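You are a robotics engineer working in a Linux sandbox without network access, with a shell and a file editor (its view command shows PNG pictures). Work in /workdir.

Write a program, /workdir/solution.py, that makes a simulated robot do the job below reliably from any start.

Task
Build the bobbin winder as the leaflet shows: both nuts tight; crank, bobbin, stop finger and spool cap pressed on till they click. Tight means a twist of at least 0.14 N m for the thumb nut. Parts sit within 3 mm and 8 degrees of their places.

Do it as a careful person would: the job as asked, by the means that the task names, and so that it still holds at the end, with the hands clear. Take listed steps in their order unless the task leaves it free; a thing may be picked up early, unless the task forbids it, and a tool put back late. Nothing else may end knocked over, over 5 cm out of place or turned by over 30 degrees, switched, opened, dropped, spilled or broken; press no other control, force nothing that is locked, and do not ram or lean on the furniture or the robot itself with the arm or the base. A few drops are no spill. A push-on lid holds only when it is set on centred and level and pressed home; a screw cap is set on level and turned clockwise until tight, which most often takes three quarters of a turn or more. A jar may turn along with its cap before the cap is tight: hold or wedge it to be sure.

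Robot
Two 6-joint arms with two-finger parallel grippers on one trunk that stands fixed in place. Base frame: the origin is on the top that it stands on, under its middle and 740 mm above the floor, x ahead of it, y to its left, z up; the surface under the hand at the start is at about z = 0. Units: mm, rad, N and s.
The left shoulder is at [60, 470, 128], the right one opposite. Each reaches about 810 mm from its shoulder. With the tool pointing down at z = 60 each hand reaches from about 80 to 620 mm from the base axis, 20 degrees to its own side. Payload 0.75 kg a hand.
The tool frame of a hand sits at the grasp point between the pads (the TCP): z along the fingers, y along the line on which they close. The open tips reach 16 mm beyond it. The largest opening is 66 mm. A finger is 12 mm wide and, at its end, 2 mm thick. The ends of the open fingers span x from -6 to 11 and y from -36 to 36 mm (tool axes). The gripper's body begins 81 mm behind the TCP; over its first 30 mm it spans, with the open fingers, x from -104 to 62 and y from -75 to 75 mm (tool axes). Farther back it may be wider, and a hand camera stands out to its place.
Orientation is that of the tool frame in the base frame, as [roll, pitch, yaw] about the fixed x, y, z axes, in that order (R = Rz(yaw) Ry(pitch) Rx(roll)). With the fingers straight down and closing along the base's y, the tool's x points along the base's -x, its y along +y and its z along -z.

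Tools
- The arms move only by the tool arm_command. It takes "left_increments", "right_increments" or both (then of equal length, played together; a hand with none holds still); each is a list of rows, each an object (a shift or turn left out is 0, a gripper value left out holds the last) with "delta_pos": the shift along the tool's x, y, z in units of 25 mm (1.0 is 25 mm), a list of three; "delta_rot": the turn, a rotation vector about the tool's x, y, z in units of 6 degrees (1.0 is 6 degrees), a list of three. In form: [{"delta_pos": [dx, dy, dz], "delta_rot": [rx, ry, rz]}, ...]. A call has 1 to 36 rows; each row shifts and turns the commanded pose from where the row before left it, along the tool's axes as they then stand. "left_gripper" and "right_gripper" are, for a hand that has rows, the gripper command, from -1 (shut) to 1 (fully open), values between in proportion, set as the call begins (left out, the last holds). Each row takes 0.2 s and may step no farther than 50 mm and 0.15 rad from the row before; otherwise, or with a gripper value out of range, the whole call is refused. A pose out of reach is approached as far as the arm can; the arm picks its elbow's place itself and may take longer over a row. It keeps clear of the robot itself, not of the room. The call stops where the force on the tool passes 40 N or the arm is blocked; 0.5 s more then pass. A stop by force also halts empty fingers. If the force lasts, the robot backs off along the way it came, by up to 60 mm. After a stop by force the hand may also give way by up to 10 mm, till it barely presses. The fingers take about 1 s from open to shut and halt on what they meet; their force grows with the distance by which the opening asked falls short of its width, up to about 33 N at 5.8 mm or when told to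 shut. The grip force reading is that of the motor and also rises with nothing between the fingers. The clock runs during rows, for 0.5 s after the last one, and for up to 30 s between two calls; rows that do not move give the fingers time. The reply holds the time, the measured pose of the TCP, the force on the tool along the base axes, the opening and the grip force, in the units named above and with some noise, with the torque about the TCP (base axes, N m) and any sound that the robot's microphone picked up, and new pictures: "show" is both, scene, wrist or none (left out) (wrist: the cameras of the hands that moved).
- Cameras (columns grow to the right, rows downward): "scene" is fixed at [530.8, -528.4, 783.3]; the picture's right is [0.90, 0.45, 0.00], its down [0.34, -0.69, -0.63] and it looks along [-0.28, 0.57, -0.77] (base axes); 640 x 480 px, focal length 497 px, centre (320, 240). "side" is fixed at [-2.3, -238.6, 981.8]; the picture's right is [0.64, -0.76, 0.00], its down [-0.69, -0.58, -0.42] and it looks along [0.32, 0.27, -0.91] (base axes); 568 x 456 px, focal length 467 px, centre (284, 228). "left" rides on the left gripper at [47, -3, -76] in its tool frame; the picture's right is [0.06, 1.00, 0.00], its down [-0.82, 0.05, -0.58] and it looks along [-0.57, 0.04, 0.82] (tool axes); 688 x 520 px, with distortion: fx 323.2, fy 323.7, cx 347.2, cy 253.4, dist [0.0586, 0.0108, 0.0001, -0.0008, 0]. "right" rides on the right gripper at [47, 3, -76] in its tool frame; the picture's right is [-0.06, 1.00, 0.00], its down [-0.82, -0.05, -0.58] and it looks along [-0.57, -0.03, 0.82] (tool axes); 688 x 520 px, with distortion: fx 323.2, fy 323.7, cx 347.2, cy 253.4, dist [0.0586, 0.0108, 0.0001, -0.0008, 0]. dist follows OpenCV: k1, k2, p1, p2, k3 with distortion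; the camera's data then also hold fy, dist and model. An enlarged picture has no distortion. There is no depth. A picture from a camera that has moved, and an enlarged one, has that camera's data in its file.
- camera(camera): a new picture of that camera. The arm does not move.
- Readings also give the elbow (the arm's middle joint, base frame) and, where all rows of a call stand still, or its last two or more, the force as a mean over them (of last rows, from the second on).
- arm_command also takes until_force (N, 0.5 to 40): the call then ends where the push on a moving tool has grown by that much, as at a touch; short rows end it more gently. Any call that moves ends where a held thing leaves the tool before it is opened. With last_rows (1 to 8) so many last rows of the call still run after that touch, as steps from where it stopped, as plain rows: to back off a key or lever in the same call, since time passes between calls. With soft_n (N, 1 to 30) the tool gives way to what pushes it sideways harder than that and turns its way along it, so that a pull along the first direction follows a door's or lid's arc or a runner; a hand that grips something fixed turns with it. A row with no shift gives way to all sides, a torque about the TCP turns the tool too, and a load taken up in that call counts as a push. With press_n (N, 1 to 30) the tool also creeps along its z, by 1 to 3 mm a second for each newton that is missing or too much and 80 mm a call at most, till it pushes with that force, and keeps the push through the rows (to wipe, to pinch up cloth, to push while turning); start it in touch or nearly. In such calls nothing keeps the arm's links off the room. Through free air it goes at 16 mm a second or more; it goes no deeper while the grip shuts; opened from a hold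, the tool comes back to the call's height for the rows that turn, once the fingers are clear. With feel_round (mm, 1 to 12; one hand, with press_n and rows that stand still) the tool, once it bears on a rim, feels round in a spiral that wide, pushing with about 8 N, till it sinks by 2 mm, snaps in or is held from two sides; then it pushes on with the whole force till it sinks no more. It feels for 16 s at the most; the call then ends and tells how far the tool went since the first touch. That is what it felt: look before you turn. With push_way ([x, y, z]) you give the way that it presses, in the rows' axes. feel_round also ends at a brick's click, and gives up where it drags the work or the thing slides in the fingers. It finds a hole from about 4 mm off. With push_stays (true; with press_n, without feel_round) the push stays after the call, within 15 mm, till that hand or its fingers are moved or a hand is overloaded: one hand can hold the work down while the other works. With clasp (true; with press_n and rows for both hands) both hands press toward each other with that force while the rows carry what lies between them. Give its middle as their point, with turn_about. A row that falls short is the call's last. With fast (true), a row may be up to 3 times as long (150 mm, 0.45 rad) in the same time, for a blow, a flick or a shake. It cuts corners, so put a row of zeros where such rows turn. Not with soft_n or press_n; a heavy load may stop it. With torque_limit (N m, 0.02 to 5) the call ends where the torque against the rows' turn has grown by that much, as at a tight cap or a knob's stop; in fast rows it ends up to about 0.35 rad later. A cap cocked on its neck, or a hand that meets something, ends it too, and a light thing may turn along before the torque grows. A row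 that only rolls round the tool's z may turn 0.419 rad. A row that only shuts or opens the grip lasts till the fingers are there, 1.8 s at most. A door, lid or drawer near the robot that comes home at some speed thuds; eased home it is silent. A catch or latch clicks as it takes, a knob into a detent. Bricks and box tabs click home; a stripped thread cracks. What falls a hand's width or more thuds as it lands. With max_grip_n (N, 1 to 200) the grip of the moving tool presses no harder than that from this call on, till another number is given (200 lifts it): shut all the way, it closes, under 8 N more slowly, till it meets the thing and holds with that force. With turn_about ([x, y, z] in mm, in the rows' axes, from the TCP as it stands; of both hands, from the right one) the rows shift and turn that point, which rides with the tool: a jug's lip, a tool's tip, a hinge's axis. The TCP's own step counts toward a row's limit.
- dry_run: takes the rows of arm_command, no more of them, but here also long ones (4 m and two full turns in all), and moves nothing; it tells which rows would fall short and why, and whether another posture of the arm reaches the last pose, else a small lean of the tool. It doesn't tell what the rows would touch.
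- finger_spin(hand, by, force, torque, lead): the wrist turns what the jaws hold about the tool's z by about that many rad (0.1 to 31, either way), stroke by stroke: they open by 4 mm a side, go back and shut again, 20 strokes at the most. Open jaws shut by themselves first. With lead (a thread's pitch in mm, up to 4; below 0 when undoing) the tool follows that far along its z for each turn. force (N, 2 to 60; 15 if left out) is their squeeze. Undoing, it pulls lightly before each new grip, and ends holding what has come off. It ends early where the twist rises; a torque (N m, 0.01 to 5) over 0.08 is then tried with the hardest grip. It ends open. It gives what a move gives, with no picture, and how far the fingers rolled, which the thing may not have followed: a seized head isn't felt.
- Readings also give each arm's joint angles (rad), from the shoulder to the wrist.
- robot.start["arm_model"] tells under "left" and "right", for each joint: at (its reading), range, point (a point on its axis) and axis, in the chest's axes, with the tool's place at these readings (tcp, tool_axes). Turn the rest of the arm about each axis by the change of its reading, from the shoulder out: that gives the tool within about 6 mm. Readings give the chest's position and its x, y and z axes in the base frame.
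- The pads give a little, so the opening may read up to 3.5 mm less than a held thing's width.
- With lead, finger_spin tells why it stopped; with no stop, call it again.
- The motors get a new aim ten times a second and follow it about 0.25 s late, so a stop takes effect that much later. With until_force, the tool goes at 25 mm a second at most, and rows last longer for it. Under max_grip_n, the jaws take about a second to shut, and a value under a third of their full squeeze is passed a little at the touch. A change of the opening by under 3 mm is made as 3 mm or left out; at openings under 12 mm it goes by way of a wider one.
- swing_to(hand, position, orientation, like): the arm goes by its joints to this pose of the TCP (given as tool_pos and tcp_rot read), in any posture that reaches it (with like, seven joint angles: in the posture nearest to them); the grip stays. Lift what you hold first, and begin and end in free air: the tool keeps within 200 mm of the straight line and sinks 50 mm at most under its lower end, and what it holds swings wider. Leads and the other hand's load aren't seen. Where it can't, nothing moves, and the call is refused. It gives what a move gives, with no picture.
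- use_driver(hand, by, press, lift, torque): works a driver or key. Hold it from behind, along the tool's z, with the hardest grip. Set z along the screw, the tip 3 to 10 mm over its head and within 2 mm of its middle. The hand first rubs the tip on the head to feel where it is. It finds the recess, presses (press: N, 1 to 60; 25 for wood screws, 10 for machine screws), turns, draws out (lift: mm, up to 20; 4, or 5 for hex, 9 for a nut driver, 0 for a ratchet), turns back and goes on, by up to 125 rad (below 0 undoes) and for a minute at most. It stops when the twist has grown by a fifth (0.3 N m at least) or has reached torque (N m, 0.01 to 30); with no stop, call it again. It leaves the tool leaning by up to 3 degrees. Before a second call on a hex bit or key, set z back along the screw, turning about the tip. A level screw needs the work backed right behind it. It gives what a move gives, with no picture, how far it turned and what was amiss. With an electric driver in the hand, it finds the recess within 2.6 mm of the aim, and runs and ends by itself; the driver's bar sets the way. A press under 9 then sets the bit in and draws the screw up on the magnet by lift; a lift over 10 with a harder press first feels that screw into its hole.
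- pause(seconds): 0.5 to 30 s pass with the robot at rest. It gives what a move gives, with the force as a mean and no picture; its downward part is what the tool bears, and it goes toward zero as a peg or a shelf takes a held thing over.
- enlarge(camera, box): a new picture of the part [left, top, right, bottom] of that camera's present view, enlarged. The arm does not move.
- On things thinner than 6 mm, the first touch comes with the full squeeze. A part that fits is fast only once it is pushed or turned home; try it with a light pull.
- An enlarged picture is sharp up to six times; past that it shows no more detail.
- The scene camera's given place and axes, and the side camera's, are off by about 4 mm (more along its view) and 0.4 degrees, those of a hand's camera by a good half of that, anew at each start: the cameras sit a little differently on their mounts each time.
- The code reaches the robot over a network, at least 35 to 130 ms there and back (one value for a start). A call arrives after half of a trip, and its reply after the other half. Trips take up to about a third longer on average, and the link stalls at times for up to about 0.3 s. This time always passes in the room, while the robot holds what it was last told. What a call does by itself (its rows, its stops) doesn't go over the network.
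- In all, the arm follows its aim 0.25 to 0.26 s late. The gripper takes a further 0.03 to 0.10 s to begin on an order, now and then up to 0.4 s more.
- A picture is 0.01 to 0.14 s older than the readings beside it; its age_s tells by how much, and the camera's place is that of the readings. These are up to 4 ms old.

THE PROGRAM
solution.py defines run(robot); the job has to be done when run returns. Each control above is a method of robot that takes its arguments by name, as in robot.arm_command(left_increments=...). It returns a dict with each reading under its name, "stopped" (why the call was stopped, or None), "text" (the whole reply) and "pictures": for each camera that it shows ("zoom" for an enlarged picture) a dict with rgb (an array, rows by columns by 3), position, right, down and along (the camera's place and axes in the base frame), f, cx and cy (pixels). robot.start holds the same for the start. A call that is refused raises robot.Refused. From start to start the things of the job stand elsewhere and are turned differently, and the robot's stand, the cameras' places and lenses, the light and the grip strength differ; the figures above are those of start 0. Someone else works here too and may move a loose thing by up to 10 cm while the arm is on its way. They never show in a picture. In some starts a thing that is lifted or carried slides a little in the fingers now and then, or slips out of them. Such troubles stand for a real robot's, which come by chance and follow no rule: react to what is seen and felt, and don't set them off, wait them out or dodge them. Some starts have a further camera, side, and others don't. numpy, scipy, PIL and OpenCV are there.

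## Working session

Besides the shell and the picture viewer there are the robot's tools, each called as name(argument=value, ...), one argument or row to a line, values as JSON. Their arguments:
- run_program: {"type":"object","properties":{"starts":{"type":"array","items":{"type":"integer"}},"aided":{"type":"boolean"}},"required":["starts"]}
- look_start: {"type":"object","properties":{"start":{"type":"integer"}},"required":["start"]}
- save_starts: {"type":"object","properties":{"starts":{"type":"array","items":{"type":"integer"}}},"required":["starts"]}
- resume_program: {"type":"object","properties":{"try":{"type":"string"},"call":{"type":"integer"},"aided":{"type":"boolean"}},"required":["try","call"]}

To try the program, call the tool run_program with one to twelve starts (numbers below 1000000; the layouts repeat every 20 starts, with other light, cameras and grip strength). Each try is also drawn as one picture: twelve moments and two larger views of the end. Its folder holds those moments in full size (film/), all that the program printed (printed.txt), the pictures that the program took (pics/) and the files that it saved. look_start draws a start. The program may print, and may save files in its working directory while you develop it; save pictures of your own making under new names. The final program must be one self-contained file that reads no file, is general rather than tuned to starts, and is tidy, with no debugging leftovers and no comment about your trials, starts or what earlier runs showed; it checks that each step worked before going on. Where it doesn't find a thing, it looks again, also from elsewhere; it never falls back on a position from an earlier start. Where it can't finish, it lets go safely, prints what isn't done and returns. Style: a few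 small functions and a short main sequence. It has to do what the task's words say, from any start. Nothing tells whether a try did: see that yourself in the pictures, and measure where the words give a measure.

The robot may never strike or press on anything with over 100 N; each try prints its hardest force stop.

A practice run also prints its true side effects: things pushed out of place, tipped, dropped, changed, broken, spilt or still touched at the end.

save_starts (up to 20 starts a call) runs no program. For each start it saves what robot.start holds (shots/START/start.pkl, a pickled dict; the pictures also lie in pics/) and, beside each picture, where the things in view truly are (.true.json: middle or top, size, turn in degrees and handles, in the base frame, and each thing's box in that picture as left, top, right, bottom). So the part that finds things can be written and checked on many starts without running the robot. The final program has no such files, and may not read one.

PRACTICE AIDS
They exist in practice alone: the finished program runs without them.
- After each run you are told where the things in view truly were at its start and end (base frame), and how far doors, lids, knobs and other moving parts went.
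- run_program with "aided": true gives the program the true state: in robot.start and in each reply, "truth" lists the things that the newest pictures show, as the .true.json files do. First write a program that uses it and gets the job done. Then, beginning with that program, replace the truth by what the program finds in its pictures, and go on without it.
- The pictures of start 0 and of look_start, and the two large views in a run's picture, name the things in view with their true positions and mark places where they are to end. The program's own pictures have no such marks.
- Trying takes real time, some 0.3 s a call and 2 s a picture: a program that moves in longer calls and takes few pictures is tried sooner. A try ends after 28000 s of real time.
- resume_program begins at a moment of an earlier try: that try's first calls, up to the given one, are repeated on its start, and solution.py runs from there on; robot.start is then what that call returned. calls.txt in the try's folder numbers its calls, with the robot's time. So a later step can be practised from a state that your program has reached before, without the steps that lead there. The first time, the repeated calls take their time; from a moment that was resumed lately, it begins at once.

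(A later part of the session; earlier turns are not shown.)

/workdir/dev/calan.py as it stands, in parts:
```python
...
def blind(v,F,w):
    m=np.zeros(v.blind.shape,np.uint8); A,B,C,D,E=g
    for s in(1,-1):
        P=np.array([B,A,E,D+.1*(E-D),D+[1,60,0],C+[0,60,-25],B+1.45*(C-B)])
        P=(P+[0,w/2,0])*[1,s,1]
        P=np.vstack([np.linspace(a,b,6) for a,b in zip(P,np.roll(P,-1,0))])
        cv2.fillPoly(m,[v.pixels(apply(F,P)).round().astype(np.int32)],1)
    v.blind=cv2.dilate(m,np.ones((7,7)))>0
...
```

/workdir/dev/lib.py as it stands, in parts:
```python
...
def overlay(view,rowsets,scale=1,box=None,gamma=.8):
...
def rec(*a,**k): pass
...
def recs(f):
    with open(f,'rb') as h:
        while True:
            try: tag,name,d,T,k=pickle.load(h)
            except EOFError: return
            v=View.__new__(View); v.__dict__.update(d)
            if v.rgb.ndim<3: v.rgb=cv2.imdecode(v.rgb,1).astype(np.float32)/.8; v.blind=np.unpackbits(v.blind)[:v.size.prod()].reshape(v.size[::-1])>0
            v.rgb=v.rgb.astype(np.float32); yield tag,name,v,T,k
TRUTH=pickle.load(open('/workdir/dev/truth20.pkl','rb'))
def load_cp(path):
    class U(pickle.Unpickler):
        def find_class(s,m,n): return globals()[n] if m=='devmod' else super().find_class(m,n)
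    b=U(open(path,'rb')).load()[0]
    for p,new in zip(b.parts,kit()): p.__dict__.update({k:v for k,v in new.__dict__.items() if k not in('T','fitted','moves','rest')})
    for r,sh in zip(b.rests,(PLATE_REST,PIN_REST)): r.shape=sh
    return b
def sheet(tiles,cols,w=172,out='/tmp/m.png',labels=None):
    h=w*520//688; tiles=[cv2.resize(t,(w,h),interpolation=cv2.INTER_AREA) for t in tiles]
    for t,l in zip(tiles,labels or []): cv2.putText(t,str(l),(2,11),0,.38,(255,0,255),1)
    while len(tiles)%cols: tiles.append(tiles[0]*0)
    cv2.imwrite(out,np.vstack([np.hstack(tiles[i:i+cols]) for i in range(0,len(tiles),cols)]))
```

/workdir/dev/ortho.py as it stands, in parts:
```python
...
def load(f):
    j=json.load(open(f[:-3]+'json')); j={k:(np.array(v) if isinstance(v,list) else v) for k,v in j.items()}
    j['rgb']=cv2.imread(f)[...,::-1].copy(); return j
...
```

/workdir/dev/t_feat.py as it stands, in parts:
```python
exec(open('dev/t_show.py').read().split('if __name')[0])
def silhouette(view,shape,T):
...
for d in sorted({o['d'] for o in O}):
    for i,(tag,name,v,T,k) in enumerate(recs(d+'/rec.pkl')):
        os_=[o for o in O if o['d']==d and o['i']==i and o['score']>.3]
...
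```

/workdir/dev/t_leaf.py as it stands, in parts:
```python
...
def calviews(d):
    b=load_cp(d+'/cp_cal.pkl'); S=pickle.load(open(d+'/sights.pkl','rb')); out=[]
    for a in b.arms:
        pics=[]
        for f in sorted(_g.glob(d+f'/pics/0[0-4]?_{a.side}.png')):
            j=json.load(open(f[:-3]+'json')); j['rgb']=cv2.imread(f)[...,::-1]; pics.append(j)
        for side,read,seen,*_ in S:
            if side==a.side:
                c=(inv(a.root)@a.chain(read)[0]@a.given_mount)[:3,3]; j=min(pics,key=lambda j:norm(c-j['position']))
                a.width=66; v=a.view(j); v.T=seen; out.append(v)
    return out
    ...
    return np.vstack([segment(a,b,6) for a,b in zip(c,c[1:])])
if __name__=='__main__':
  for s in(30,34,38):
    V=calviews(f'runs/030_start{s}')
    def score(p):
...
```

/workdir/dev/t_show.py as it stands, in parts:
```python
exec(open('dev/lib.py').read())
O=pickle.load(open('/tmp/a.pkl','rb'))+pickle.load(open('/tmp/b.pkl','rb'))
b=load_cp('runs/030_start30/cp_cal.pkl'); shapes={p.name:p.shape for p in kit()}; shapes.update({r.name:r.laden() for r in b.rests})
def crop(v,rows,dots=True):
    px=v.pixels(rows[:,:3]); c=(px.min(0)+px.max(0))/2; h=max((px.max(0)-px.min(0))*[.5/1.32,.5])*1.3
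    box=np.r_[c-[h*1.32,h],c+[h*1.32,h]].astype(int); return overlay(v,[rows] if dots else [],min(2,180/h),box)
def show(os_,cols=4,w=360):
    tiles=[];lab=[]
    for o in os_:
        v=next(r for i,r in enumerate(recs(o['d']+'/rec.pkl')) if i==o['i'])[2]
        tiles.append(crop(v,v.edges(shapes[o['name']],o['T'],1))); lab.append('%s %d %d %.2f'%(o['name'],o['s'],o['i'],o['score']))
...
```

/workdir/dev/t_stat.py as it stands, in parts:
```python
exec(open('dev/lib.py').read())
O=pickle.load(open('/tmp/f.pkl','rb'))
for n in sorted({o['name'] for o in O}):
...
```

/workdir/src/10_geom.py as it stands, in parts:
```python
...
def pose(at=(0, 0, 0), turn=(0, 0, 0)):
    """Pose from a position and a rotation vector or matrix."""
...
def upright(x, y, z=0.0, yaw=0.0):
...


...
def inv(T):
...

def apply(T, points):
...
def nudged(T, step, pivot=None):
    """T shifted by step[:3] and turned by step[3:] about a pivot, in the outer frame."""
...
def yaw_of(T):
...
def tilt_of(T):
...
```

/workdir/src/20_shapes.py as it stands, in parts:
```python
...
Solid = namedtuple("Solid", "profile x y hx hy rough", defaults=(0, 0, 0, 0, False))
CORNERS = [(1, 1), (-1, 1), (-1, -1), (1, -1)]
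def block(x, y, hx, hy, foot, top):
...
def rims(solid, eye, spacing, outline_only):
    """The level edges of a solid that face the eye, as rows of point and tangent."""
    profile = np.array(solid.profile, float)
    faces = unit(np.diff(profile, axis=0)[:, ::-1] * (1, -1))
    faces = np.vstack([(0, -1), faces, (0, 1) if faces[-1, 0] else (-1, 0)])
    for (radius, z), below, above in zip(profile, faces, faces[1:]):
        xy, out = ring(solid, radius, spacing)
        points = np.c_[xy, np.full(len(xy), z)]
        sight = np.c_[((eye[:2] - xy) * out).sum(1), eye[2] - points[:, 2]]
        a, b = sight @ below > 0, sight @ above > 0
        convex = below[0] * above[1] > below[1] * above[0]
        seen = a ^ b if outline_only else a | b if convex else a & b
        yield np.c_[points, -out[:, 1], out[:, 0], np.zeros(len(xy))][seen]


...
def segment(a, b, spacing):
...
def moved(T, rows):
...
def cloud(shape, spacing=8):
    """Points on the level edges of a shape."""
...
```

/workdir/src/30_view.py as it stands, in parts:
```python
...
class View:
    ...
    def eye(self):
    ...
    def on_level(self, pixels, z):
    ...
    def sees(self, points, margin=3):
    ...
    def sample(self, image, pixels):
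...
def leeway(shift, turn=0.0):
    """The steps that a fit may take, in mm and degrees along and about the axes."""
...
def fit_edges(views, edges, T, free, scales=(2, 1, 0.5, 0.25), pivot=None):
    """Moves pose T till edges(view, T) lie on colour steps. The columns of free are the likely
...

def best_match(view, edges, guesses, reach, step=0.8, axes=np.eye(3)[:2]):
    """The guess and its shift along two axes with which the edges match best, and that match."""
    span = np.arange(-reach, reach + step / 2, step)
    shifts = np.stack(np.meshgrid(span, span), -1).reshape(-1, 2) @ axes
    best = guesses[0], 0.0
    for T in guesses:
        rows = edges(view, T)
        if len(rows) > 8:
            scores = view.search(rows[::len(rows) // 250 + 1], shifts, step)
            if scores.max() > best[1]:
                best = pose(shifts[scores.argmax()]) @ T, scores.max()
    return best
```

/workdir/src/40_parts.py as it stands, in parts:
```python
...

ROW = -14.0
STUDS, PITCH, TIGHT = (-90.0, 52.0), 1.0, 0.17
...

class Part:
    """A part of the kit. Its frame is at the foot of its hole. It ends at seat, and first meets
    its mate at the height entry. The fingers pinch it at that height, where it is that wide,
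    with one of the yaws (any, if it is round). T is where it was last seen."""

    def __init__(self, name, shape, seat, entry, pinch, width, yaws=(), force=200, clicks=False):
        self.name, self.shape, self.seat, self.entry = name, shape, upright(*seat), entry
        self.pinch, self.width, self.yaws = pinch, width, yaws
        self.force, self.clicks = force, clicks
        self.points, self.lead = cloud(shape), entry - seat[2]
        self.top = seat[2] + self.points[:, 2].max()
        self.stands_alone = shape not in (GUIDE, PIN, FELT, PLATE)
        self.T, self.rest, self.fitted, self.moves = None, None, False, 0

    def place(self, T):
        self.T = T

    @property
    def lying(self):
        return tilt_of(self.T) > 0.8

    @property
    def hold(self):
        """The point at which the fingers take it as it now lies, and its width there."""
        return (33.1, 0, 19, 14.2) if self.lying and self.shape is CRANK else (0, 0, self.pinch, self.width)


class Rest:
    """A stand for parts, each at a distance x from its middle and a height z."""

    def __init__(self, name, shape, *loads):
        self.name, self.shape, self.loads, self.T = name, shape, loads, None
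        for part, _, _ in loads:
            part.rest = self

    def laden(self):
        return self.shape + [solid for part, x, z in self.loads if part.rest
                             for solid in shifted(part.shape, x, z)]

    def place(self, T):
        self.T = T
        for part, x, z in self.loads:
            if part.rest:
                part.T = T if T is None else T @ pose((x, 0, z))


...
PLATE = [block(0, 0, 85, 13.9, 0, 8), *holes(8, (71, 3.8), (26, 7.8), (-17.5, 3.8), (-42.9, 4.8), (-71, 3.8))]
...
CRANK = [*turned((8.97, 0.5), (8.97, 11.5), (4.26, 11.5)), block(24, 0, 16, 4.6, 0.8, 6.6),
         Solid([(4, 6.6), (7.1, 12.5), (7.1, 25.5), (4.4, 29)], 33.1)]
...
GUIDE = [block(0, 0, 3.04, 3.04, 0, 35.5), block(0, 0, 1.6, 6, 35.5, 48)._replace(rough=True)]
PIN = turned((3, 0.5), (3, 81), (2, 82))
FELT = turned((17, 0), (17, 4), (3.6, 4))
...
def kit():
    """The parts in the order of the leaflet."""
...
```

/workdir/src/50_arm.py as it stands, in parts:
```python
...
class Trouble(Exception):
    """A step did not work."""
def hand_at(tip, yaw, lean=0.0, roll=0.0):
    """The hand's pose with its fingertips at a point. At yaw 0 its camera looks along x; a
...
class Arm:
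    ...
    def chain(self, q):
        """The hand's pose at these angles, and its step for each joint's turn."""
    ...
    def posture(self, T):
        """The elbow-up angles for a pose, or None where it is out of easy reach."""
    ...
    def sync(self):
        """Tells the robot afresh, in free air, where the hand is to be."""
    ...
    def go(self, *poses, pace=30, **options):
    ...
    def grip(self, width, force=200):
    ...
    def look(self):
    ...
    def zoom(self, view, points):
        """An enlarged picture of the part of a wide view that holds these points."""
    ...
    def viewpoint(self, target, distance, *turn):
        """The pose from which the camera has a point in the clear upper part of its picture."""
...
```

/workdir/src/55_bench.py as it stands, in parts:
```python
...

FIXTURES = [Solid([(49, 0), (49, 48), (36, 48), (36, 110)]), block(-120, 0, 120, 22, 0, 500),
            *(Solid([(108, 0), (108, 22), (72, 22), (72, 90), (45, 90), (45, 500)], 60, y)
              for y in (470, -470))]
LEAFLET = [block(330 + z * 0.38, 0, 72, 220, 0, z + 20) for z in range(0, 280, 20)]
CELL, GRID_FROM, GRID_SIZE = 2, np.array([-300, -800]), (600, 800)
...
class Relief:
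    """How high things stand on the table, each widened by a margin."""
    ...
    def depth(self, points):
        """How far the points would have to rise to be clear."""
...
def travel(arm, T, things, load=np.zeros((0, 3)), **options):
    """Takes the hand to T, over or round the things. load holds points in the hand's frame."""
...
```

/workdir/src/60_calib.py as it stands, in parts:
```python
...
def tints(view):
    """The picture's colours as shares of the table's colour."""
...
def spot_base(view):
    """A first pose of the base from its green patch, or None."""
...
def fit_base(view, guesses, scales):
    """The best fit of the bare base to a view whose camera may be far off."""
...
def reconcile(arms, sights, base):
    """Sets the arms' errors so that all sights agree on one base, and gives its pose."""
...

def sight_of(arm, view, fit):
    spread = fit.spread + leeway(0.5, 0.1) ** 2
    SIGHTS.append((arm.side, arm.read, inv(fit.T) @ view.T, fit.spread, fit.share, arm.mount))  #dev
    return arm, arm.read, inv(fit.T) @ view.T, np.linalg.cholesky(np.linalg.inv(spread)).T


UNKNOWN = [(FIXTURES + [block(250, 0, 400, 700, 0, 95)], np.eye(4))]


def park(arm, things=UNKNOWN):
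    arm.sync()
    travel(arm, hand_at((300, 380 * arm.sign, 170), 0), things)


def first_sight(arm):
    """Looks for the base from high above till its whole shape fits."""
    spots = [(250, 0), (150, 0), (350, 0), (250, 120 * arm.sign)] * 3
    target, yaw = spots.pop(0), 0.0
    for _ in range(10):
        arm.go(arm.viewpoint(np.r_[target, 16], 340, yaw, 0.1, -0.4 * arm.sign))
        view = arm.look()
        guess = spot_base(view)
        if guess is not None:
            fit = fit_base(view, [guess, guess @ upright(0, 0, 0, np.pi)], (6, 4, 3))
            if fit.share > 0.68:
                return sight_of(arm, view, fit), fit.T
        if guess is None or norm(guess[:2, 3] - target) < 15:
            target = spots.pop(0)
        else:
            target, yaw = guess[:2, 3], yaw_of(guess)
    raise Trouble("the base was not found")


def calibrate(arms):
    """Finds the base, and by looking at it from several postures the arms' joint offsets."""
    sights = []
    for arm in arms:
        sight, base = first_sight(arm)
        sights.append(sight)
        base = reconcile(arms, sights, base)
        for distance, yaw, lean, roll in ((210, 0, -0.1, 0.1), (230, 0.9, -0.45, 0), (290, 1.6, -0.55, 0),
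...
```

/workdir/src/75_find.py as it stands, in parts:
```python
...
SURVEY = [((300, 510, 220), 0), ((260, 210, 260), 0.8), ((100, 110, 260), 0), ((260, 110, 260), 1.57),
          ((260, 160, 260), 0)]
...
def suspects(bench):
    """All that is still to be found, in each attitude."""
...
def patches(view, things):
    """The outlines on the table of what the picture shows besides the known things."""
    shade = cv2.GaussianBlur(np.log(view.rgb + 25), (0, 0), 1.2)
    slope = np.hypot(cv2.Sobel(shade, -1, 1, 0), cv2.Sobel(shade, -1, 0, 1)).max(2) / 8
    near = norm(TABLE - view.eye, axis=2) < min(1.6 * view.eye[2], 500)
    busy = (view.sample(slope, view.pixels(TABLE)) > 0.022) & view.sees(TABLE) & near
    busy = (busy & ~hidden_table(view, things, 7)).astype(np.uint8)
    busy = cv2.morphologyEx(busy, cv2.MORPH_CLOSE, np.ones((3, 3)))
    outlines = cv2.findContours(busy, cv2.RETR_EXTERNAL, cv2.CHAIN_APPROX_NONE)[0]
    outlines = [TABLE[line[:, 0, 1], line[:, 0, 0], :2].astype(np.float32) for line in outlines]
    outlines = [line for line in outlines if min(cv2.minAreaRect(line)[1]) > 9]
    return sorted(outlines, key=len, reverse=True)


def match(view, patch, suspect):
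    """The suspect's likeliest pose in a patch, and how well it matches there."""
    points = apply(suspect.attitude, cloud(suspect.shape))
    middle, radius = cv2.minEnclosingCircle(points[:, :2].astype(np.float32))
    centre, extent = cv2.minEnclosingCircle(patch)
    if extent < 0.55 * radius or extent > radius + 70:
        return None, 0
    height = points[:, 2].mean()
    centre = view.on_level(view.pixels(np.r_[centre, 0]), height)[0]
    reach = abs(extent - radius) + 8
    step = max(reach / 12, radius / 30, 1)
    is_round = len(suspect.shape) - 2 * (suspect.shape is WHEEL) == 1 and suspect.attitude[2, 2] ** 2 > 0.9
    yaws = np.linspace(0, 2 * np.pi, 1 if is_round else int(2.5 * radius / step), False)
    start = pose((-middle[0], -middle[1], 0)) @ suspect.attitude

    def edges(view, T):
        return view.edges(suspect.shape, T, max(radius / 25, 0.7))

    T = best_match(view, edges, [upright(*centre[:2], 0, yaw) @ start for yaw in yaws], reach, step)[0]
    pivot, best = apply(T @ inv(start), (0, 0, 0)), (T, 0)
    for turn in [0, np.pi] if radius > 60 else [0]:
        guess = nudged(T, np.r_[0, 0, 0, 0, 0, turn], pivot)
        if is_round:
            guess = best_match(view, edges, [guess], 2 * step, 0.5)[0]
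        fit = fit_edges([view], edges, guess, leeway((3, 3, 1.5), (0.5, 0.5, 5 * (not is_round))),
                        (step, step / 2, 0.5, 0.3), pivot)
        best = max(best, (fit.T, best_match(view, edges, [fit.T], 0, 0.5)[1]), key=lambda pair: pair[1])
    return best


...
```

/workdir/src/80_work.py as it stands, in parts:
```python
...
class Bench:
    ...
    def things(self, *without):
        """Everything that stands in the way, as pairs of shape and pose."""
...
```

View /tmp/m.png

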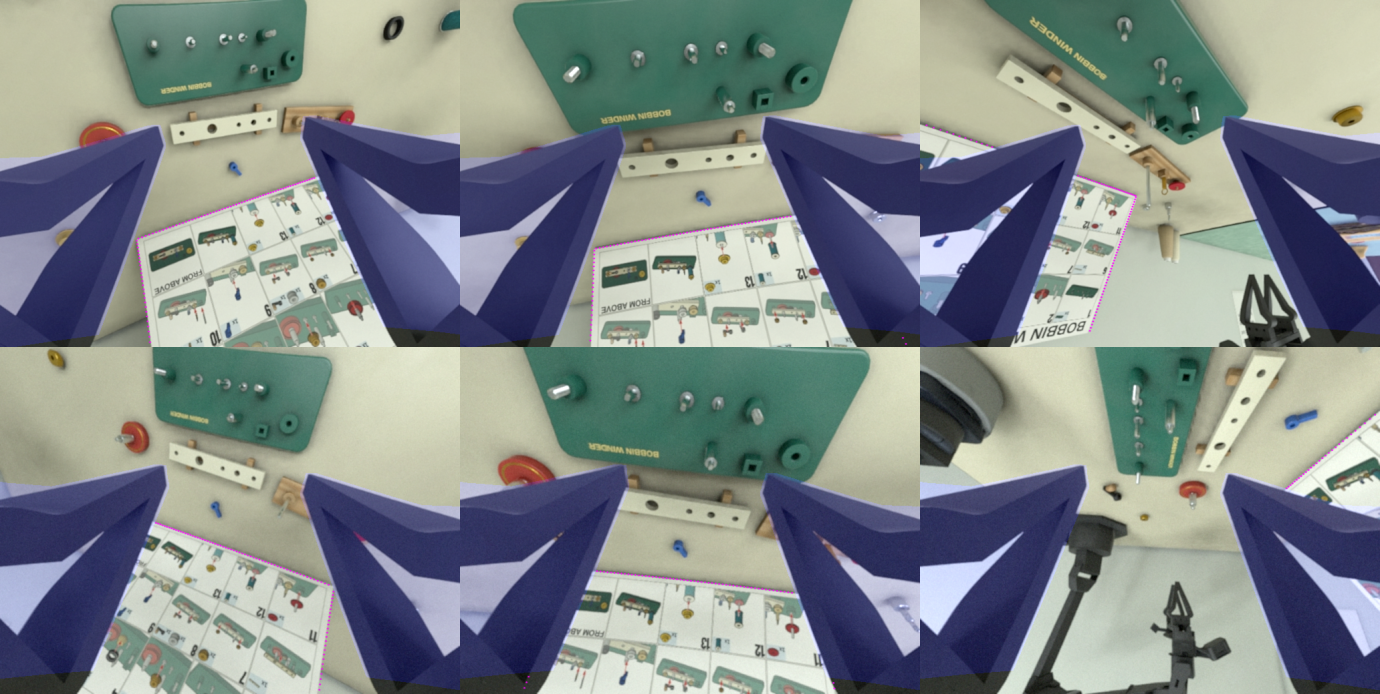

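```bash
cd /workdir && cat > dev/ed.py <<'E'
def sub(f,a,b,n=1):
    f='/workdir/src/'+next(x for x in __import__('os').listdir('/workdir/src') if x.startswith(f)) if '/' not in f else f
    s=open(f).read(); assert s.count(a)==n or n==0,(f,a,s.count(a)); open(f,'w').write(s.replace(a,b))
def between(f,a,b,new):
    f='/workdir/src/'+next(x for x in __import__('os').listdir('/workdir/src') if x.startswith(f))
    s=open(f).read(); i=s.index(a); j=s.index(b,i+1) if b else len(s); open(f,'w').write(s[:i]+new+s[j:])
E
python3 - <<'E'
exec(open('dev/ed.py').read())
between('30','\ndef best_match',None,'''def best_match(views, edges, guesses, reach, step=0.8, axes=np.eye(3)[:2]):
    """The guess and its shift along two axes with which the edges match best, and that match."""
    span = np.arange(-reach, reach + step / 2, step)
    shifts = np.stack(np.meshgrid(span, span), -1).reshape(-1, 2) @ axes
    best = guesses[0], 0.0
    for T in guesses:
        seen = [(view, edges(view, T)) for view in views]
        scores = sum(len(rows) * view.search(rows[::len(rows) // 250 + 1], shifts, step)
                     for view, rows in seen if len(rows)) / (sum(len(rows) for _, rows in seen) + 8)
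        if np.max(scores) > best[1]:
            best = pose(shifts[scores.argmax()]) @ T, scores.max()
    return best
''')
sub('80','best_match(view,','best_match([view],',0)
sub('20','''        seen = a ^ b if outline_only else a | b if convex else a & b''','''        seen = a ^ b if outline_only or below @ above > 0.77 else a | b if convex else a & b''')
sub('55','''LEAFLET = [block(330 + z * 0.38, 0, 72, 220, 0, z + 20) for z in range(0, 280, 20)]''','''LEAFLET = [block(89 + z / 4, 0, 89 - z / 4, 212, 0, z + 14) for z in range(0, 266, 14)]''')
sub('55','''FIXTURES = [Solid([(49, 0), (49, 48), (36, 48), (36, 110)])''','''FIXTURES = [Solid([(51, 0), (51, 48), (36, 48), (36, 110)])''')
between('60','def sight_of',None,'''def sight_of(arm, view, fit):
    """What a view of the base tells about the arm. The view is then in the base's frame."""
    view.T, spread = inv(fit.T) @ view.T, fit.spread + leeway(0.5, 0.1) ** 2
    SIGHTS.append((arm.side, arm.read, view.T, fit.spread, fit.share, arm.mount))  #dev
    return arm, arm.read, view.T, np.linalg.cholesky(np.linalg.inv(spread)).T


def find_leaflet(views):
    """The pose of the leaflet behind the base, and how well its border matches there."""
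    corners = np.array([(133, -210, 266), (0, -210, 0), (0, 210, 0), (133, 210, 266)], float)
    border = np.vstack([segment(a, b, 6) for a, b in zip(corners, corners[1:])])

    def edges(view, T):
        rows = moved(T, border)
        return rows[view.sees(rows[:, :3])]

    guesses = [upright(x, y, 0, yaw) for x in (230, 260, 290) for y in range(-90, 91, 30)
               for yaw in np.linspace(-0.1, 0.1, 11)]
    return best_match(views, edges, guesses, 15, 3)


UNKNOWN = [(FIXTURES + [block(250, 0, 400, 700, 0, 95)], np.eye(4))]


def park(arm, things=UNKNOWN):
    arm.sync()
    travel(arm, hand_at((300, 380 * arm.sign, 170), 0), things)


def first_sight(arm):
    """Looks for the base from high above till its whole shape fits."""
    spots = [(250, 0), (150, 0), (350, 0), (250, 120 * arm.sign)] * 3
    target, yaw = spots.pop(0), 0.0
    for _ in range(10):
        arm.go(arm.viewpoint(np.r_[target, 16], 340, yaw, 0.1, -0.4 * arm.sign))
        view = arm.look()
        guess = spot_base(view)
        if guess is not None:
            fit = fit_base(view, [guess, guess @ upright(0, 0, 0, np.pi)], (6, 4, 3))
            if fit.share > 0.68:
                return view, fit
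        if guess is None or norm(guess[:2, 3] - target) < 15:
            target = spots.pop(0)
        else:
            target, yaw = guess[:2, 3], yaw_of(guess)
    raise Trouble("the base was not found")


def calibrate(arms):
    """Finds the base and the leaflet, and by looking from several postures the arms' errors."""
    sights, leaflets = [], []
    for arm in arms:
        view, fit = first_sight(arm)
        sights.append(sight_of(arm, view, fit))
        views, base = [view], reconcile(arms, sights, fit.T)
        for distance, yaw, lean, roll in ((210, 0, -0.1, 0.1), (230, 0.9, -0.45, 0), (290, 1.6, -0.55, 0),
                                          (220, 1.2, 0, 0), (220, -0.5, -0.1, 0.3), (200, 0.2, 0.1, 0)):
            T = arm.viewpoint(apply(base, (0, 0, 16)), distance, -yaw * arm.sign, lean, -roll * arm.sign)
            if arm.posture(T) is not None:
                arm.go(T)
                view = arm.look()
                fit = fit_base(view, [base], (4, 3))
                if fit.share > 0.68:
                    sights.append(sight_of(arm, view, fit))
                    views.append(view)
                    base = reconcile(arms, sights, base)
        leaflets.append(find_leaflet(views))
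        park(arm)
    return base, base @ max(leaflets, key=lambda found: found[1])[0]
''')
# parts: paints
between('40','class Part:','class Rest','''class Part:
    """A part of the kit. Its frame is at the foot of its hole. It ends at seat, and first meets
    its mate at the height entry. The fingers pinch it at that height, where it is that wide,
    with one of the yaws (any, if it is round). T is where it was last seen."""

    def __init__(self, name, shape, paints, seat, entry, pinch, width, yaws=(), force=200, clicks=False):
        self.name, self.shape, self.paints = name, shape, paints
        self.seat, self.entry, self.pinch, self.width = upright(*seat), entry, pinch, width
        self.yaws, self.force, self.clicks = yaws, force, clicks
        self.points, self.lead = cloud(shape), entry - seat[2]
        self.top = seat[2] + self.points[:, 2].max()
        self.stands_alone = shape not in (GUIDE, PIN, FELT, PLATE)
        self.T, self.rest, self.fitted, self.moves = None, None, False, 0

    def place(self, T):
        self.T = T

    @property
    def lying(self):
        return tilt_of(self.T) > 0.8

    @property
    def hold(self):
        """The point at which the fingers take it as it now lies, and its width there."""
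        return (33.1, 0, 19, 14.2) if self.lying and self.shape is CRANK else (0, 0, self.pinch, self.width)


''')
sub('40','''    def __init__(self, name, shape, *loads):''','''    paints = PLAIN | RED | YELLOW

    def __init__(self, name, shape, *loads):''')
sub('40','''ROW = -14.0''','''PLAIN, RED, YELLOW, BLUE, DARK = 1, 2, 4, 8, 16
ROW = -14.0''')
for a,p in (('WHEEL','RED | PLAIN'),('HUB','YELLOW'),('TYRE','DARK | PLAIN'),('SPINDLE','PLAIN'),('PLATE','PLAIN'),('NUT','YELLOW'),('BOBBIN','PLAIN'),('CRANK','DARK | PLAIN | RED'),('STOP','BLUE'),('GUIDE','YELLOW | PLAIN'),('PIN','PLAIN'),('FELT','RED'),('SPOOL','BLUE | PLAIN'),('CAP','YELLOW')):
    sub('40','", %s, ('%a,'", %s, %s, ('%(a,p))
between('75','def match',None,'''def paints(view):
    """The paint that each pixel shows."""
    r, g, b = np.moveaxis(np.log(tints(view) + 0.03), -1, 0)
    return np.select([r - g > 0.4, b - r > 0.4, g - b > 0.4, g < -1.1], [RED, BLUE, YELLOW, DARK], PLAIN)


def silhouette(view, shape, T):
    mask = np.zeros(view.blind.shape, np.uint8)
    for solid in shape:
        for span in zip(solid.profile, solid.profile[1:]):
            pixels = view.pixels(apply(T, cloud([solid._replace(profile=span)], 4)))
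            cv2.fillConvexPoly(mask, cv2.convexHull(pixels.round().astype(np.int32)), 1)
    return mask


def blemish(view, painted, suspect, T):
    """How much speaks against a suspect at T: strange paint on it, its paint round it, or
    that the picture does not show it whole."""
    inside = silhouette(view, suspect.shape, T)
    rim = cv2.dilate(inside, np.ones((7, 7))) > cv2.dilate(inside, np.ones((3, 3)))
    own = suspect.thing.paints
    strange = ((painted & own == 0) & (inside > 0)).sum() / max(inside.sum(), 1)
    spilt = ((painted & own & ~PLAIN > 0) & rim).sum() / max(rim.sum(), 1)
    hidden = 1 - view.sees(apply(T, cloud(suspect.shape))).mean()
    return max(strange - 0.15, 0) + max(spilt - 0.1, 0) + 2 * max(hidden - 0.05, 0)


def match(view, patch, suspect):
    """The suspect's likeliest pose in a patch, and how well its edges match there."""
    points = apply(suspect.attitude, cloud(suspect.shape))
    middle, radius = cv2.minEnclosingCircle(points[:, :2].astype(np.float32))
    centre, extent = cv2.minEnclosingCircle(patch)
    if not 0.55 * radius < extent < radius + 70:
        return suspect.attitude, 0
    centre = view.on_level(view.pixels(np.r_[centre, 0]), points[:, 2].mean())[0]
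    reach = abs(extent - radius) + 8
    step = max(reach / 12, radius / 30, 1)
    turns = any(solid.x or solid.hx for solid in suspect.shape) or abs(suspect.attitude[2, 2]) < 0.99
    yaws = np.linspace(0, 2 * np.pi, int(2.5 * radius / step) if turns else 1, False)
    start = pose((-middle[0], -middle[1], 0)) @ suspect.attitude

    def edges(view, T):
        return view.edges(suspect.shape, T, max(radius / 25, 0.7))

    T = best_match([view], edges, [upright(*centre[:2], 0, yaw) @ start for yaw in yaws], reach, step)[0]
    pivot, found = apply(T @ inv(start), (0, 0, 0)), []
    for turn in [0, np.pi] if radius > 60 else [0]:
        guess = best_match([view], edges, [nudged(T, np.r_[0, 0, 0, 0, 0, turn], pivot)], step, step / 2)[0]
        fit = fit_edges([view], edges, guess, leeway((3, 3, 1.5), (0.5, 0.5, 5 * turns)),
                        (step, step / 2, 0.5, 0.3), pivot)
        found.append(best_match([view], edges, [fit.T], 0, 0.5))
    return max(found, key=lambda pair: pair[1])


def identify(bench, wide, painted, view, patch):
    """Tells which missing thing a patch shows, if any, and notes its place."""
    taken, best = Relief(bench.things(), 0), (0.5, None, None)
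    shown = wide.sample(painted.astype(np.float32), wide.pixels(np.c_[patch, 0 * patch[:, 0]])[None])
    for suspect in suspects(bench):
        T, score = match(view, patch, suspect)
        if score > best[0] and taken.depth(apply(T, cloud(suspect.shape)).mean(0)[None]) < 0:
            log('    suspect', suspect.thing.name, '%.2f %.2f' % (score, blemish(wide, painted, suspect, T)), T[:3, 3]) if VERBOSE else 0  #dev
            best = max(best, (score - blemish(wide, painted, suspect, T), suspect.thing, T), key=lambda found: found[0])
    if best[1]:
        best[1].place(best[2])
        log('  found', best[1].name, '%.2f' % best[0], best[2][:3, 3], 'tilt %.0f' % (tilt_of(best[2]) * 57.3))  #dev


def search(bench, arm):
    """Looks for the missing things among what the hand's camera shows."""
    wide, tried = arm.look(), []
    rec('survey', arm.side, wide, bench.base)  #dev
    painted = paints(wide)
    while suspects(bench) and len(tried) < 20:
        fresh = [patch for patch in patches(wide, bench.things())
                 if all(norm(patch.mean(0) - place) > 6 for place in tried)]
        if not fresh:
            return
        tried.append(fresh[0].mean(0))
        corners = (fresh[0][:, None] + 12 * np.array(CORNERS)).reshape(-1, 2)
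        view = arm.zoom(wide, np.c_[corners, np.zeros(len(corners))])
        rec('patch', arm.side, view, None, patch=fresh[0])  #dev
        identify(bench, wide, painted, view, fresh[0])


def survey(bench, arm, turn=0.0):
    arm.sync()
    arm.grip(66)
    for (x, y, z), yaw in SURVEY:
        T = hand_at((x, y * arm.sign, z), (yaw + turn) * arm.sign, 0.5)
        if suspects(bench) and arm.posture(T) is not None:
            travel(arm, T, bench.things() + UNKNOWN)
            search(bench, arm)
    park(arm)
''')
sub('75','''    shown = wide.sample(painted.astype(np.float32), wide.pixels(np.c_[patch, 0 * patch[:, 0]])[None])\n''','')
E
echo "VERBOSE=0" >> dev/lib.py; echo "VERBOSE=0" >> dev/hooks.py
cat > dev/t_find.py <<'E'
exec(open('dev/t_leaf.py').read().split('if __name')[0])
LOG=[]
def log(*a): LOG.append(' '.join(map(str,a)))
for d in sys.argv[1:]:
    b=load_cp(d+'/cp_cal.pkl'); s=int(d.split('start')[1]); tr=TRUTH[s%20]; t0=time.time(); V=calviews(d)
    L=[find_leaflet(x) for x in(V[:7],V[7:])]; print(s,'leaflet',[(T[:2,3].round().tolist(),round(float(yaw_of(T))*57.3,1),round(float(sc),2)) for T,sc in L],'%.1fs'%(time.time()-t0)); b.leaflet=b.base@max(L,key=lambda x:x[1])[0]; del V
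    n=0; views=0; LOG.clear(); t0=time.time()
    for tag,name,v,T,k in recs(d+'/rec.pkl'):
        if not suspects(b): break
        if tag=='survey': wide=v; painted=paints(v); views+=1; continue
        if any(norm(p.mean(0)-k['patch'].mean(0))<8 for p in patches(wide,b.things())): n+=1; identify(b,wide,painted,v,k['patch'])
    err={}
    for p in b.parts:
        if p.T is not None:
            c=apply(p.T,p.points); c=(c.min(0)+c.max(0))/2; err[p.name]=round(min(norm(np.subtract(t['centre'][:2],c[:2])) for t in tr if t['name']==p.name))
    print('  views',views,'zooms',n,'%.0fs'%(time.time()-t0),'missing',{x.thing.name for x in suspects(b)},'far',{k:v for k,v in err.items() if v>7},'weak',[l.split('[')[0][8:] for l in LOG if float(l.split('[')[0].split()[-1])<.6],flush=True)
    pickle.dump([p.T for p in b.parts],open(d+'/found.pkl','wb'))
E
export OMP_NUM_THREADS=1; python3 dev/t_find.py runs/030_start3{0,1,2,3,4} > /tmp/a.txt 2>&1 & python3 dev/t_find.py runs/030_start3{5,6,7,8,9} > /tmp/b.txt 2>&1; wait; cat /tmp/a.txt /tmp/b.txt
```

```text
30 leaflet [([266.0, 63.0], 2.3, 0.81), ([266.0, 63.0], 1.1, 0.77)] 2.7s
  views 8 zooms 24 30s missing set() far {} weak []
31 leaflet [([251.0, -15.0], 0.0, 0.79), ([251.0, -9.0], 0.0, 0.77)] 2.9s
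  views 10 zooms 36 42s missing {'spool cap'} far {'rubber tyre': 371} weak ['bridge rest 0.51 ', 'spindle 0.57 ', 'bobbin 0.56 ']
32 leaflet [([275.0, -18.0], 0.0, 0.75), ([272.0, -12.0], 1.1, 0.77)] 3.6s
  views 10 zooms 30 44s missing {'bobbin'} far {} weak ['crank 0.56 ', 'idler hub 0.57 ']
33 leaflet [([266.0, -3.0], 0.0, 0.88), ([266.0, 3.0], 0.0, 0.84)] 3.7s
  views 7 zooms 21 24s missing set() far {} weak ['crank 0.54 ', 'spindle 0.53 ', 'bobbin 0.57 ']
34 leaflet [([248.0, 18.0], -1.1, 0.82), ([248.0, 24.0], -1.1, 0.75)] 3.1s
  views 9 zooms 28 34s missing set() far {'crank': 11} weak ['spindle 0.55 ', 'bobbin 0.59 ']
35 leaflet [([257.0, -36.0], 2.3, 0.83), ([257.0, -39.0], 2.3, 0.83)] 3.5s
  views 10 zooms 25 30s missing {'idler hub'} far {'crank': 11} weak ['bridge rest 0.50 ']
36 leaflet [([266.0, 0.0], 0.0, 0.78), ([266.0, 3.0], 0.0, 0.84)] 3.2s
  views 8 zooms 31 54s missing set() far {'crank': 8} weak []
37 leaflet [([266.0, -3.0], 0.0, 0.84), ([266.0, 3.0], 0.0, 0.82)] 3.8s
  views 10 zooms 29 46s missing {'spindle'} far {} weak ['crank 0.55 ']
38 leaflet [([269.0, 18.0], 2.3, 0.83), ([269.0, 24.0], 2.3, 0.83)] 4.0s
  views 8 zooms 22 29s missing set() far {'spindle': 9, 'bobbin': 9, 'crank': 10} weak ['bobbin 0.57 ']
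39 leaflet [([263.0, -6.0], 0.0, 0.78), ([263.0, 0.0], -1.1, 0.81)] 3.0s
  views 10 zooms 28 28s missing {'thumb nut'} far {'bobbin': 578} weak ['bobbin 0.58 ', 'spindle 0.57 ']
```

```bash
cd /workdir && cat > /tmp/t.py <<'E'
exec(open('dev/lib.py').read())
tiles=[];lab=[]
pal={PLAIN:(128,128,128),RED:(0,0,255),YELLOW:(0,255,255),BLUE:(255,0,0),DARK:(0,0,0)}
for s,nm,pos in((31,'spool cap',(170,-156)),(39,'thumb nut',(487,-14)),(39,'thumb nut',(186,-102)),(35,'idler hub',(508,213)),(32,'bobbin',(217,99)),(37,'spindle',(81,259))):
    d=f'runs/030_start{s}'; b=load_cp(d+'/cp_cal.pkl'); n=0
    for i,(tag,name,v,T,k) in enumerate(recs(d+'/rec.pkl')):
        if tag=='survey': wide=v; painted=paints(v); continue
        if norm(k['patch'].mean(0)-pos)<28 and n<4:
            n+=1; su=next(x for x in suspects(b) if x.thing.name==nm); T,sc=match(v,k['patch'],su)
            c=wide.pixels(np.r_[pos,5.]).astype(int); im=np.zeros((520,688,3),np.uint8)
            for p,col in pal.items(): im[painted==p]=col
            z=overlay(v,[v.edges(su.shape,T,1.5)]); sub=cv2.getRectSubPix(im,(60,60),tuple(map(float,c))); z[-180:,:180]=cv2.resize(sub,(180,180),interpolation=0)
            tiles.append(z); lab.append('%d %d %.2f %.2f'%(s,i,sc,blemish(wide,painted,su,T)))
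sheet(tiles,6,240,labels=lab)
E
python3 /tmp/t.py
```

```text
(no output)
```

View /tmp/m.png

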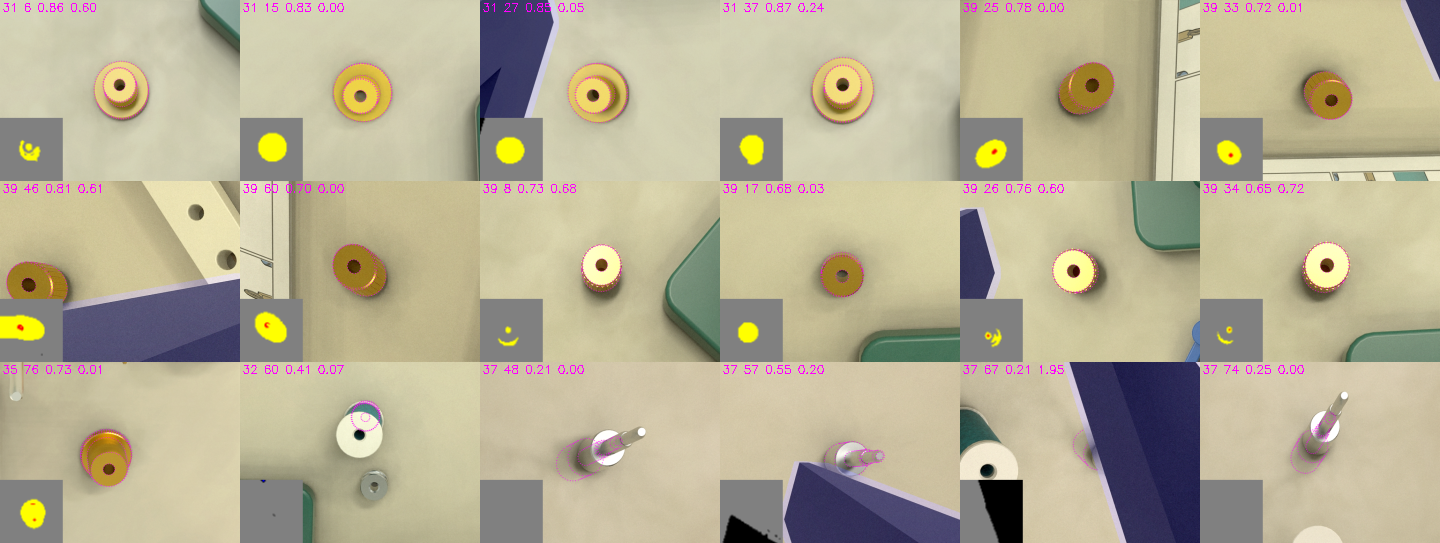

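```bash
cd /workdir && cat > /tmp/t.py <<'E'
exec(open('dev/lib.py').read())
tiles=[];lab=[]
for s,pos in((32,(217,99)),(35,(508,213)),(37,(81,259)),(31,(124,340))):
    d=f'runs/030_start{s}'; b=load_cp(d+'/cp_cal.pkl'); n=0
    for i,(tag,name,v,T,k) in enumerate(recs(d+'/rec.pkl')):
        if tag=='survey' and v.sees(np.r_[pos,5.],8) and name=='left':
            shade = cv2.GaussianBlur(np.log(v.rgb + 25), (0, 0), 1.2)
            slope = np.hypot(cv2.Sobel(shade, -1, 1, 0), cv2.Sobel(shade, -1, 0, 1)).max(2) / 8
            c=tuple(map(float,v.pixels(np.r_[pos,5.]))); a=cv2.getRectSubPix(overlay(v,[]),(66,50),c); e=cv2.getRectSubPix(slope,(66,50),c)
            e=np.dstack([(e>.011)*255,(e>.016)*255,(e>.022)*255]).astype(np.uint8)
            tiles+=[a,e]; lab+=['%d %d d%.0f z%.0f'%(s,i,norm(v.eye-np.r_[pos,0]),v.eye[2]),'med %.4f'%np.median(slope[~v.blind])]
sheet(tiles,8,180,labels=lab)
E
python3 /tmp/t.py
```

```text
(no output)
```

View /tmp/m.png

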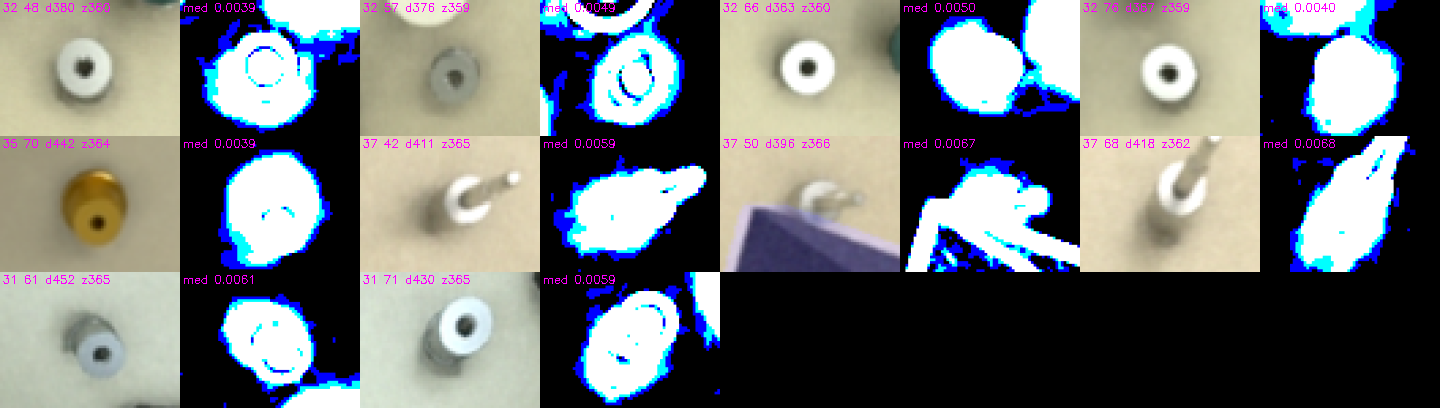

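```bash
cd /workdir && python3 - <<'E'
exec(open('dev/ed.py').read())
sub('75','> 0.022)','> 0.03)')
sub('75','''    return np.select([r - g > 0.4, b - r > 0.4, g - b > 0.4, g < -1.1], [RED, BLUE, YELLOW, DARK], PLAIN)''','''    return np.select([r - g > 0.4, b - r > 0.4, g - b > 0.2, g < -1.1, g > 0.1],
                     [RED, BLUE, YELLOW, DARK, PLAIN | YELLOW], PLAIN)''')
sub('75','''    spilt = ((painted & own & ~PLAIN > 0) & rim).sum() / max(rim.sum(), 1)''','''    spilt = ((painted & own > 0) & (painted & PLAIN == 0) & rim).sum() / max(rim.sum(), 1)''')
sub('75','''    return max(strange - 0.15, 0) + max(spilt - 0.1, 0) + 2 * max(hidden - 0.05, 0)''','''    return max(strange - 0.15, 0, 3 * strange * (own == PLAIN)) + max(spilt - 0.1, 0) + 2 * max(hidden - 0.05, 0)''')
sub('75','''    step = max(reach / 12, radius / 30, 1)
''','')
sub('75','''    yaws = np.linspace(0, 2 * np.pi, int(2.5''','''    step = max(reach / (12 if turns else 25), radius / 30, 1)
    yaws = np.linspace(0, 2 * np.pi, int(2.5''')
sub('40','CRANK, DARK | PLAIN | RED','CRANK, DARK | PLAIN | RED | YELLOW')
E
cat > dev/t_find.py <<'E'
exec(open('dev/t_leaf.py').read().split('if __name')[0])
LOG=[]
def log(*a): LOG.append(' '.join(map(str,a)))
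for d in sys.argv[1:]:
    b=load_cp(d+'/cp_cal.pkl'); s=int(d.split('start')[1]); tr=TRUTH[s%20]; t0=time.time(); V=calviews(d)
    b.leaflet=b.base@find_leaflet(V[:7])[0]; del V
    n=0; views=0; LOG.clear(); t0=time.time()
    class A:
        side='x'
        def look(s): return group[0]
        def zoom(s,v,p):
            global n; n+=1; p=p.reshape(-1,4,3).mean(1)
            ok=[z for z in group[1:] if z.sees(p,0).mean()>.9*v.sees(p,0).mean()]
            return max(ok+[v],key=lambda z:z.f[0])
    group=[]
    import itertools
    for tag,name,v,T,k in itertools.chain(recs(d+'/rec.pkl'),[('survey',0,0,0,0)]):
        if tag=='survey':
            if group: search(b,A()); views+=1
            group=[]
        if not suspects(b): break
        group.append(v)
    err={}
    for p in b.parts:
        if p.T is not None:
            c=apply(p.T,p.points); c=(c.min(0)+c.max(0))/2; err[p.name]=round(min(norm(np.subtract(t['centre'][:2],c[:2])) for t in tr if t['name']==p.name))
    print(s,'views',views,'zooms',n,'%.0fs'%(time.time()-t0),'missing',{x.thing.name for x in suspects(b)},'far',{k:v for k,v in err.items() if v>7},'weak',[l.split('[')[0][8:] for l in LOG if float(l.split('[')[0].split()[-1])<.57],flush=True)
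    pickle.dump([p.T for p in b.parts],open(d+'/found.pkl','wb'))
E
export OMP_NUM_THREADS=1; python3 dev/t_find.py runs/030_start3{0,1,2,3,4} > /tmp/a.txt 2>&1 & python3 dev/t_find.py runs/030_start3{5,6,7,8,9} > /tmp/b.txt 2>&1; wait; cat /tmp/a.txt /tmp/b.txt
```

```text
30 views 7 zooms 23 23s missing set() far {} weak []
31 views 10 zooms 29 37s missing set() far {} weak ['bridge rest 0.51 ']
32 views 8 zooms 28 20s missing set() far {} weak ['crank 0.56 ', 'bobbin 0.52 ']
33 views 8 zooms 17 17s missing set() far {} weak ['crank 0.54 ', 'spindle 0.52 ']
34 views 9 zooms 27 30s missing set() far {'crank': 11} weak ['spindle 0.55 ', 'bobbin 0.52 ']
35 views 10 zooms 27 23s missing set() far {'crank': 11} weak ['bobbin 0.51 ']
36 views 7 zooms 22 19s missing set() far {'crank': 9} weak ['bobbin 0.56 ']
37 views 8 zooms 26 28s missing set() far {} weak ['crank 0.55 ', 'stop finger 0.52 ', 'bobbin 0.54 ']
38 views 8 zooms 24 25s missing set() far {'spindle': 9, 'bobbin': 9, 'crank': 10} weak ['bobbin 0.56 ']
39 views 10 zooms 30 27s missing {'bobbin'} far {} weak []
```

```bash
cd /workdir && python3 - <<'E'
exec(open('dev/ed.py').read())
sub('75','''    return max(strange - 0.15, 0, 3 * strange * (own == PLAIN)) + max(spilt - 0.1, 0) + 2 * max(hidden - 0.05, 0)''','''    allowed = 0.02 if own & PLAIN else 0.2
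    return 2 * max(strange - allowed, 0) + max(spilt - 0.1, 0) + 2 * max(hidden - 0.05, 0)''')
sub('40','BOBBIN, PLAIN','BOBBIN, PLAIN | DARK'); sub('40','WHEEL, RED | PLAIN','WHEEL, RED | PLAIN | YELLOW'); sub('40','SPOOL, BLUE | PLAIN','SPOOL, BLUE | PLAIN | DARK'); sub('40','paints = PLAIN | RED | YELLOW','paints = PLAIN | RED | YELLOW | DARK')
E
cat > /tmp/t.py <<'E'
exec(open('dev/t_show.py').read().split('if __name')[0])
F=pickle.load(open('/tmp/f.pkl','rb'))
# per-ring radial profile of the grain score, to find ghost or misplaced edges
for nm in('bobbin','spindle','idler hub','thumb nut','rubber tyre'):
    L=[o for o in F if o['name']==nm and o['dist']<14 and o['vis']>.95 and o['score']>.5]; acc={}
    for d in sorted({o['d'] for o in L}):
        want={o['i']:o for o in L if o['d']==d}
        for i,(tag,name,v,T,k) in enumerate(recs(d+'/rec.pkl')):
            if i not in want: continue
            T=fit_edges([v],lambda v,T:v.edges(shapes[nm],T,.5),want[i]['T'],leeway((1,1,1.5),.3),(.5,.3,.15)).T
            rows=v.edges(shapes[nm],T,.5); loc=moved(inv(T),rows); lev=abs(loc[:,5])<.01
            for key in {(round(float(r),2),round(float(z),2)) for r,z in zip(norm(loc[lev,:2],axis=1),loc[lev,2])}:
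                m=lev&(abs(norm(loc[:,:2],axis=1)-key[0])<.01)&(abs(loc[:,2]-key[1])<.01)
                if m.sum()<6: continue
                sc=[v.search(moved(T,loc[m]*[1+dr/key[0],1+dr/key[0],1,1,1,1]),np.zeros((1,3)),.2)[0] for dr in np.arange(-.9,1,.3)]
                acc.setdefault(key,[]).append(np.r_[sc,m.sum()])
    print(nm,len(L))
    for key in sorted(acc,key=lambda k:k[1]): print('  ',key,np.mean(acc[key],0),len(acc[key]))
E
python3 /tmp/t.py
```

```text
bobbin 21
   (10.35, 0.2) [ 0.55  0.65  0.64  0.64  0.39  0.41  0.37 61.05] 21
   (10.35, 1.8) [ 0.55  0.63  0.48  0.61  0.52  0.33  0.41 71.76] 21
   (9.25, 2.6) [ 0.51  0.5   0.55  0.64  0.51  0.64  0.63 46.79] 19
   (10.35, 10.0) [ 0.61  0.53  0.53  0.54  0.43  0.35  0.33 61.05] 21
   (10.35, 11.5) [  0.31   0.57   0.66   0.75   0.38   0.21   0.22 132.  ] 21
   (3.2, 12.0) [ 0.15  0.36  0.47  0.32  0.1   0.44  0.81 44.  ] 21
   (9.85, 12.0) [  0.     0.06   0.51   0.75   0.62   0.53   0.3  124.  ] 21
spindle 21
   (9.05, 0.1) [ 0.17  0.16  0.41  0.77  0.27  0.46  0.45 54.38] 21
   (9.05, 13.8) [  0.26   0.63   0.56   0.73   0.41   0.07   0.06 103.19] 21
   (4.0, 13.8) [ 0.12  0.14  0.41  0.51  0.11 -0.09 -0.07 25.43] 21
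   (4.0, 31.5) [ 0.44  0.39  0.3   0.36  0.21  0.09  0.06 40.86] 21
   (2.87, 32.0) [ 0.12  0.15  0.44  0.47  0.53  0.53  0.17 19.57] 21
   (3.5, 32.0) [ 0.41  0.36  0.51  0.48  0.32  0.29  0.14 31.52] 21
   (2.87, 43.8) [ 0.36  0.2   0.35  0.43  0.16  0.08  0.05 40.  ] 21
   (1.7, 45.0) [-0.    0.    0.14  0.73  0.59  0.19  0.22 24.  ] 21
idler hub 23
   (14.6, 0.1) [ 0.73  0.85  0.86  0.81  0.71  0.61  0.49 86.17] 23
   (14.6, 1.6) [  0.45   0.58   0.7    0.83   0.8    0.63   0.57 147.35] 23
   (11.0, 2.1) [ 0.28  0.25  0.29  0.32  0.17  0.07  0.08 66.61] 23
   (14.1, 2.1) [  0.36   0.32   0.48   0.68   0.75   0.8    0.68 140.78] 23
   (11.0, 12.5) [ 0.54  0.78  0.82  0.79  0.43  0.2   0.17 63.26] 23
   (3.28, 14.0) [ 0.05  0.19  0.85  0.97  0.66  0.13  0.01 44.  ] 23
   (10.0, 14.0) [  0.02   0.13   0.53   0.76   0.59   0.33   0.27 127.26] 23
thumb nut 44
   (10.95, 4.8) [ 0.24  0.3   0.51  0.72  0.6   0.36  0.3  63.48] 44
   (10.95, 12.4) [  0.3    0.55   0.71   0.77   0.52   0.24   0.14 140.  ] 44
   (10.35, 13.0) [  0.01   0.06   0.38   0.72   0.68   0.65   0.43 132.  ] 44
   (3.3, 13.0) [ 0.04  0.15  0.79  0.96  0.76  0.14  0.   44.  ] 44
rubber tyre 15
   (15.9, 0.2) [ 0.05  0.2   0.87  0.96  0.73  0.52  0.54 94.2 ] 15
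   (15.9, 8.4) [  0.2    0.45   0.61   0.77   0.53   0.11   0.12 198.93] 15
   (12.0, 9.0) [  0.26   0.34   0.55   0.65   0.24   0.01   0.   152.  ] 15
   (15.3, 9.0) [  0.     0.02   0.2    0.67   0.74   0.55   0.35 196.  ] 15
```

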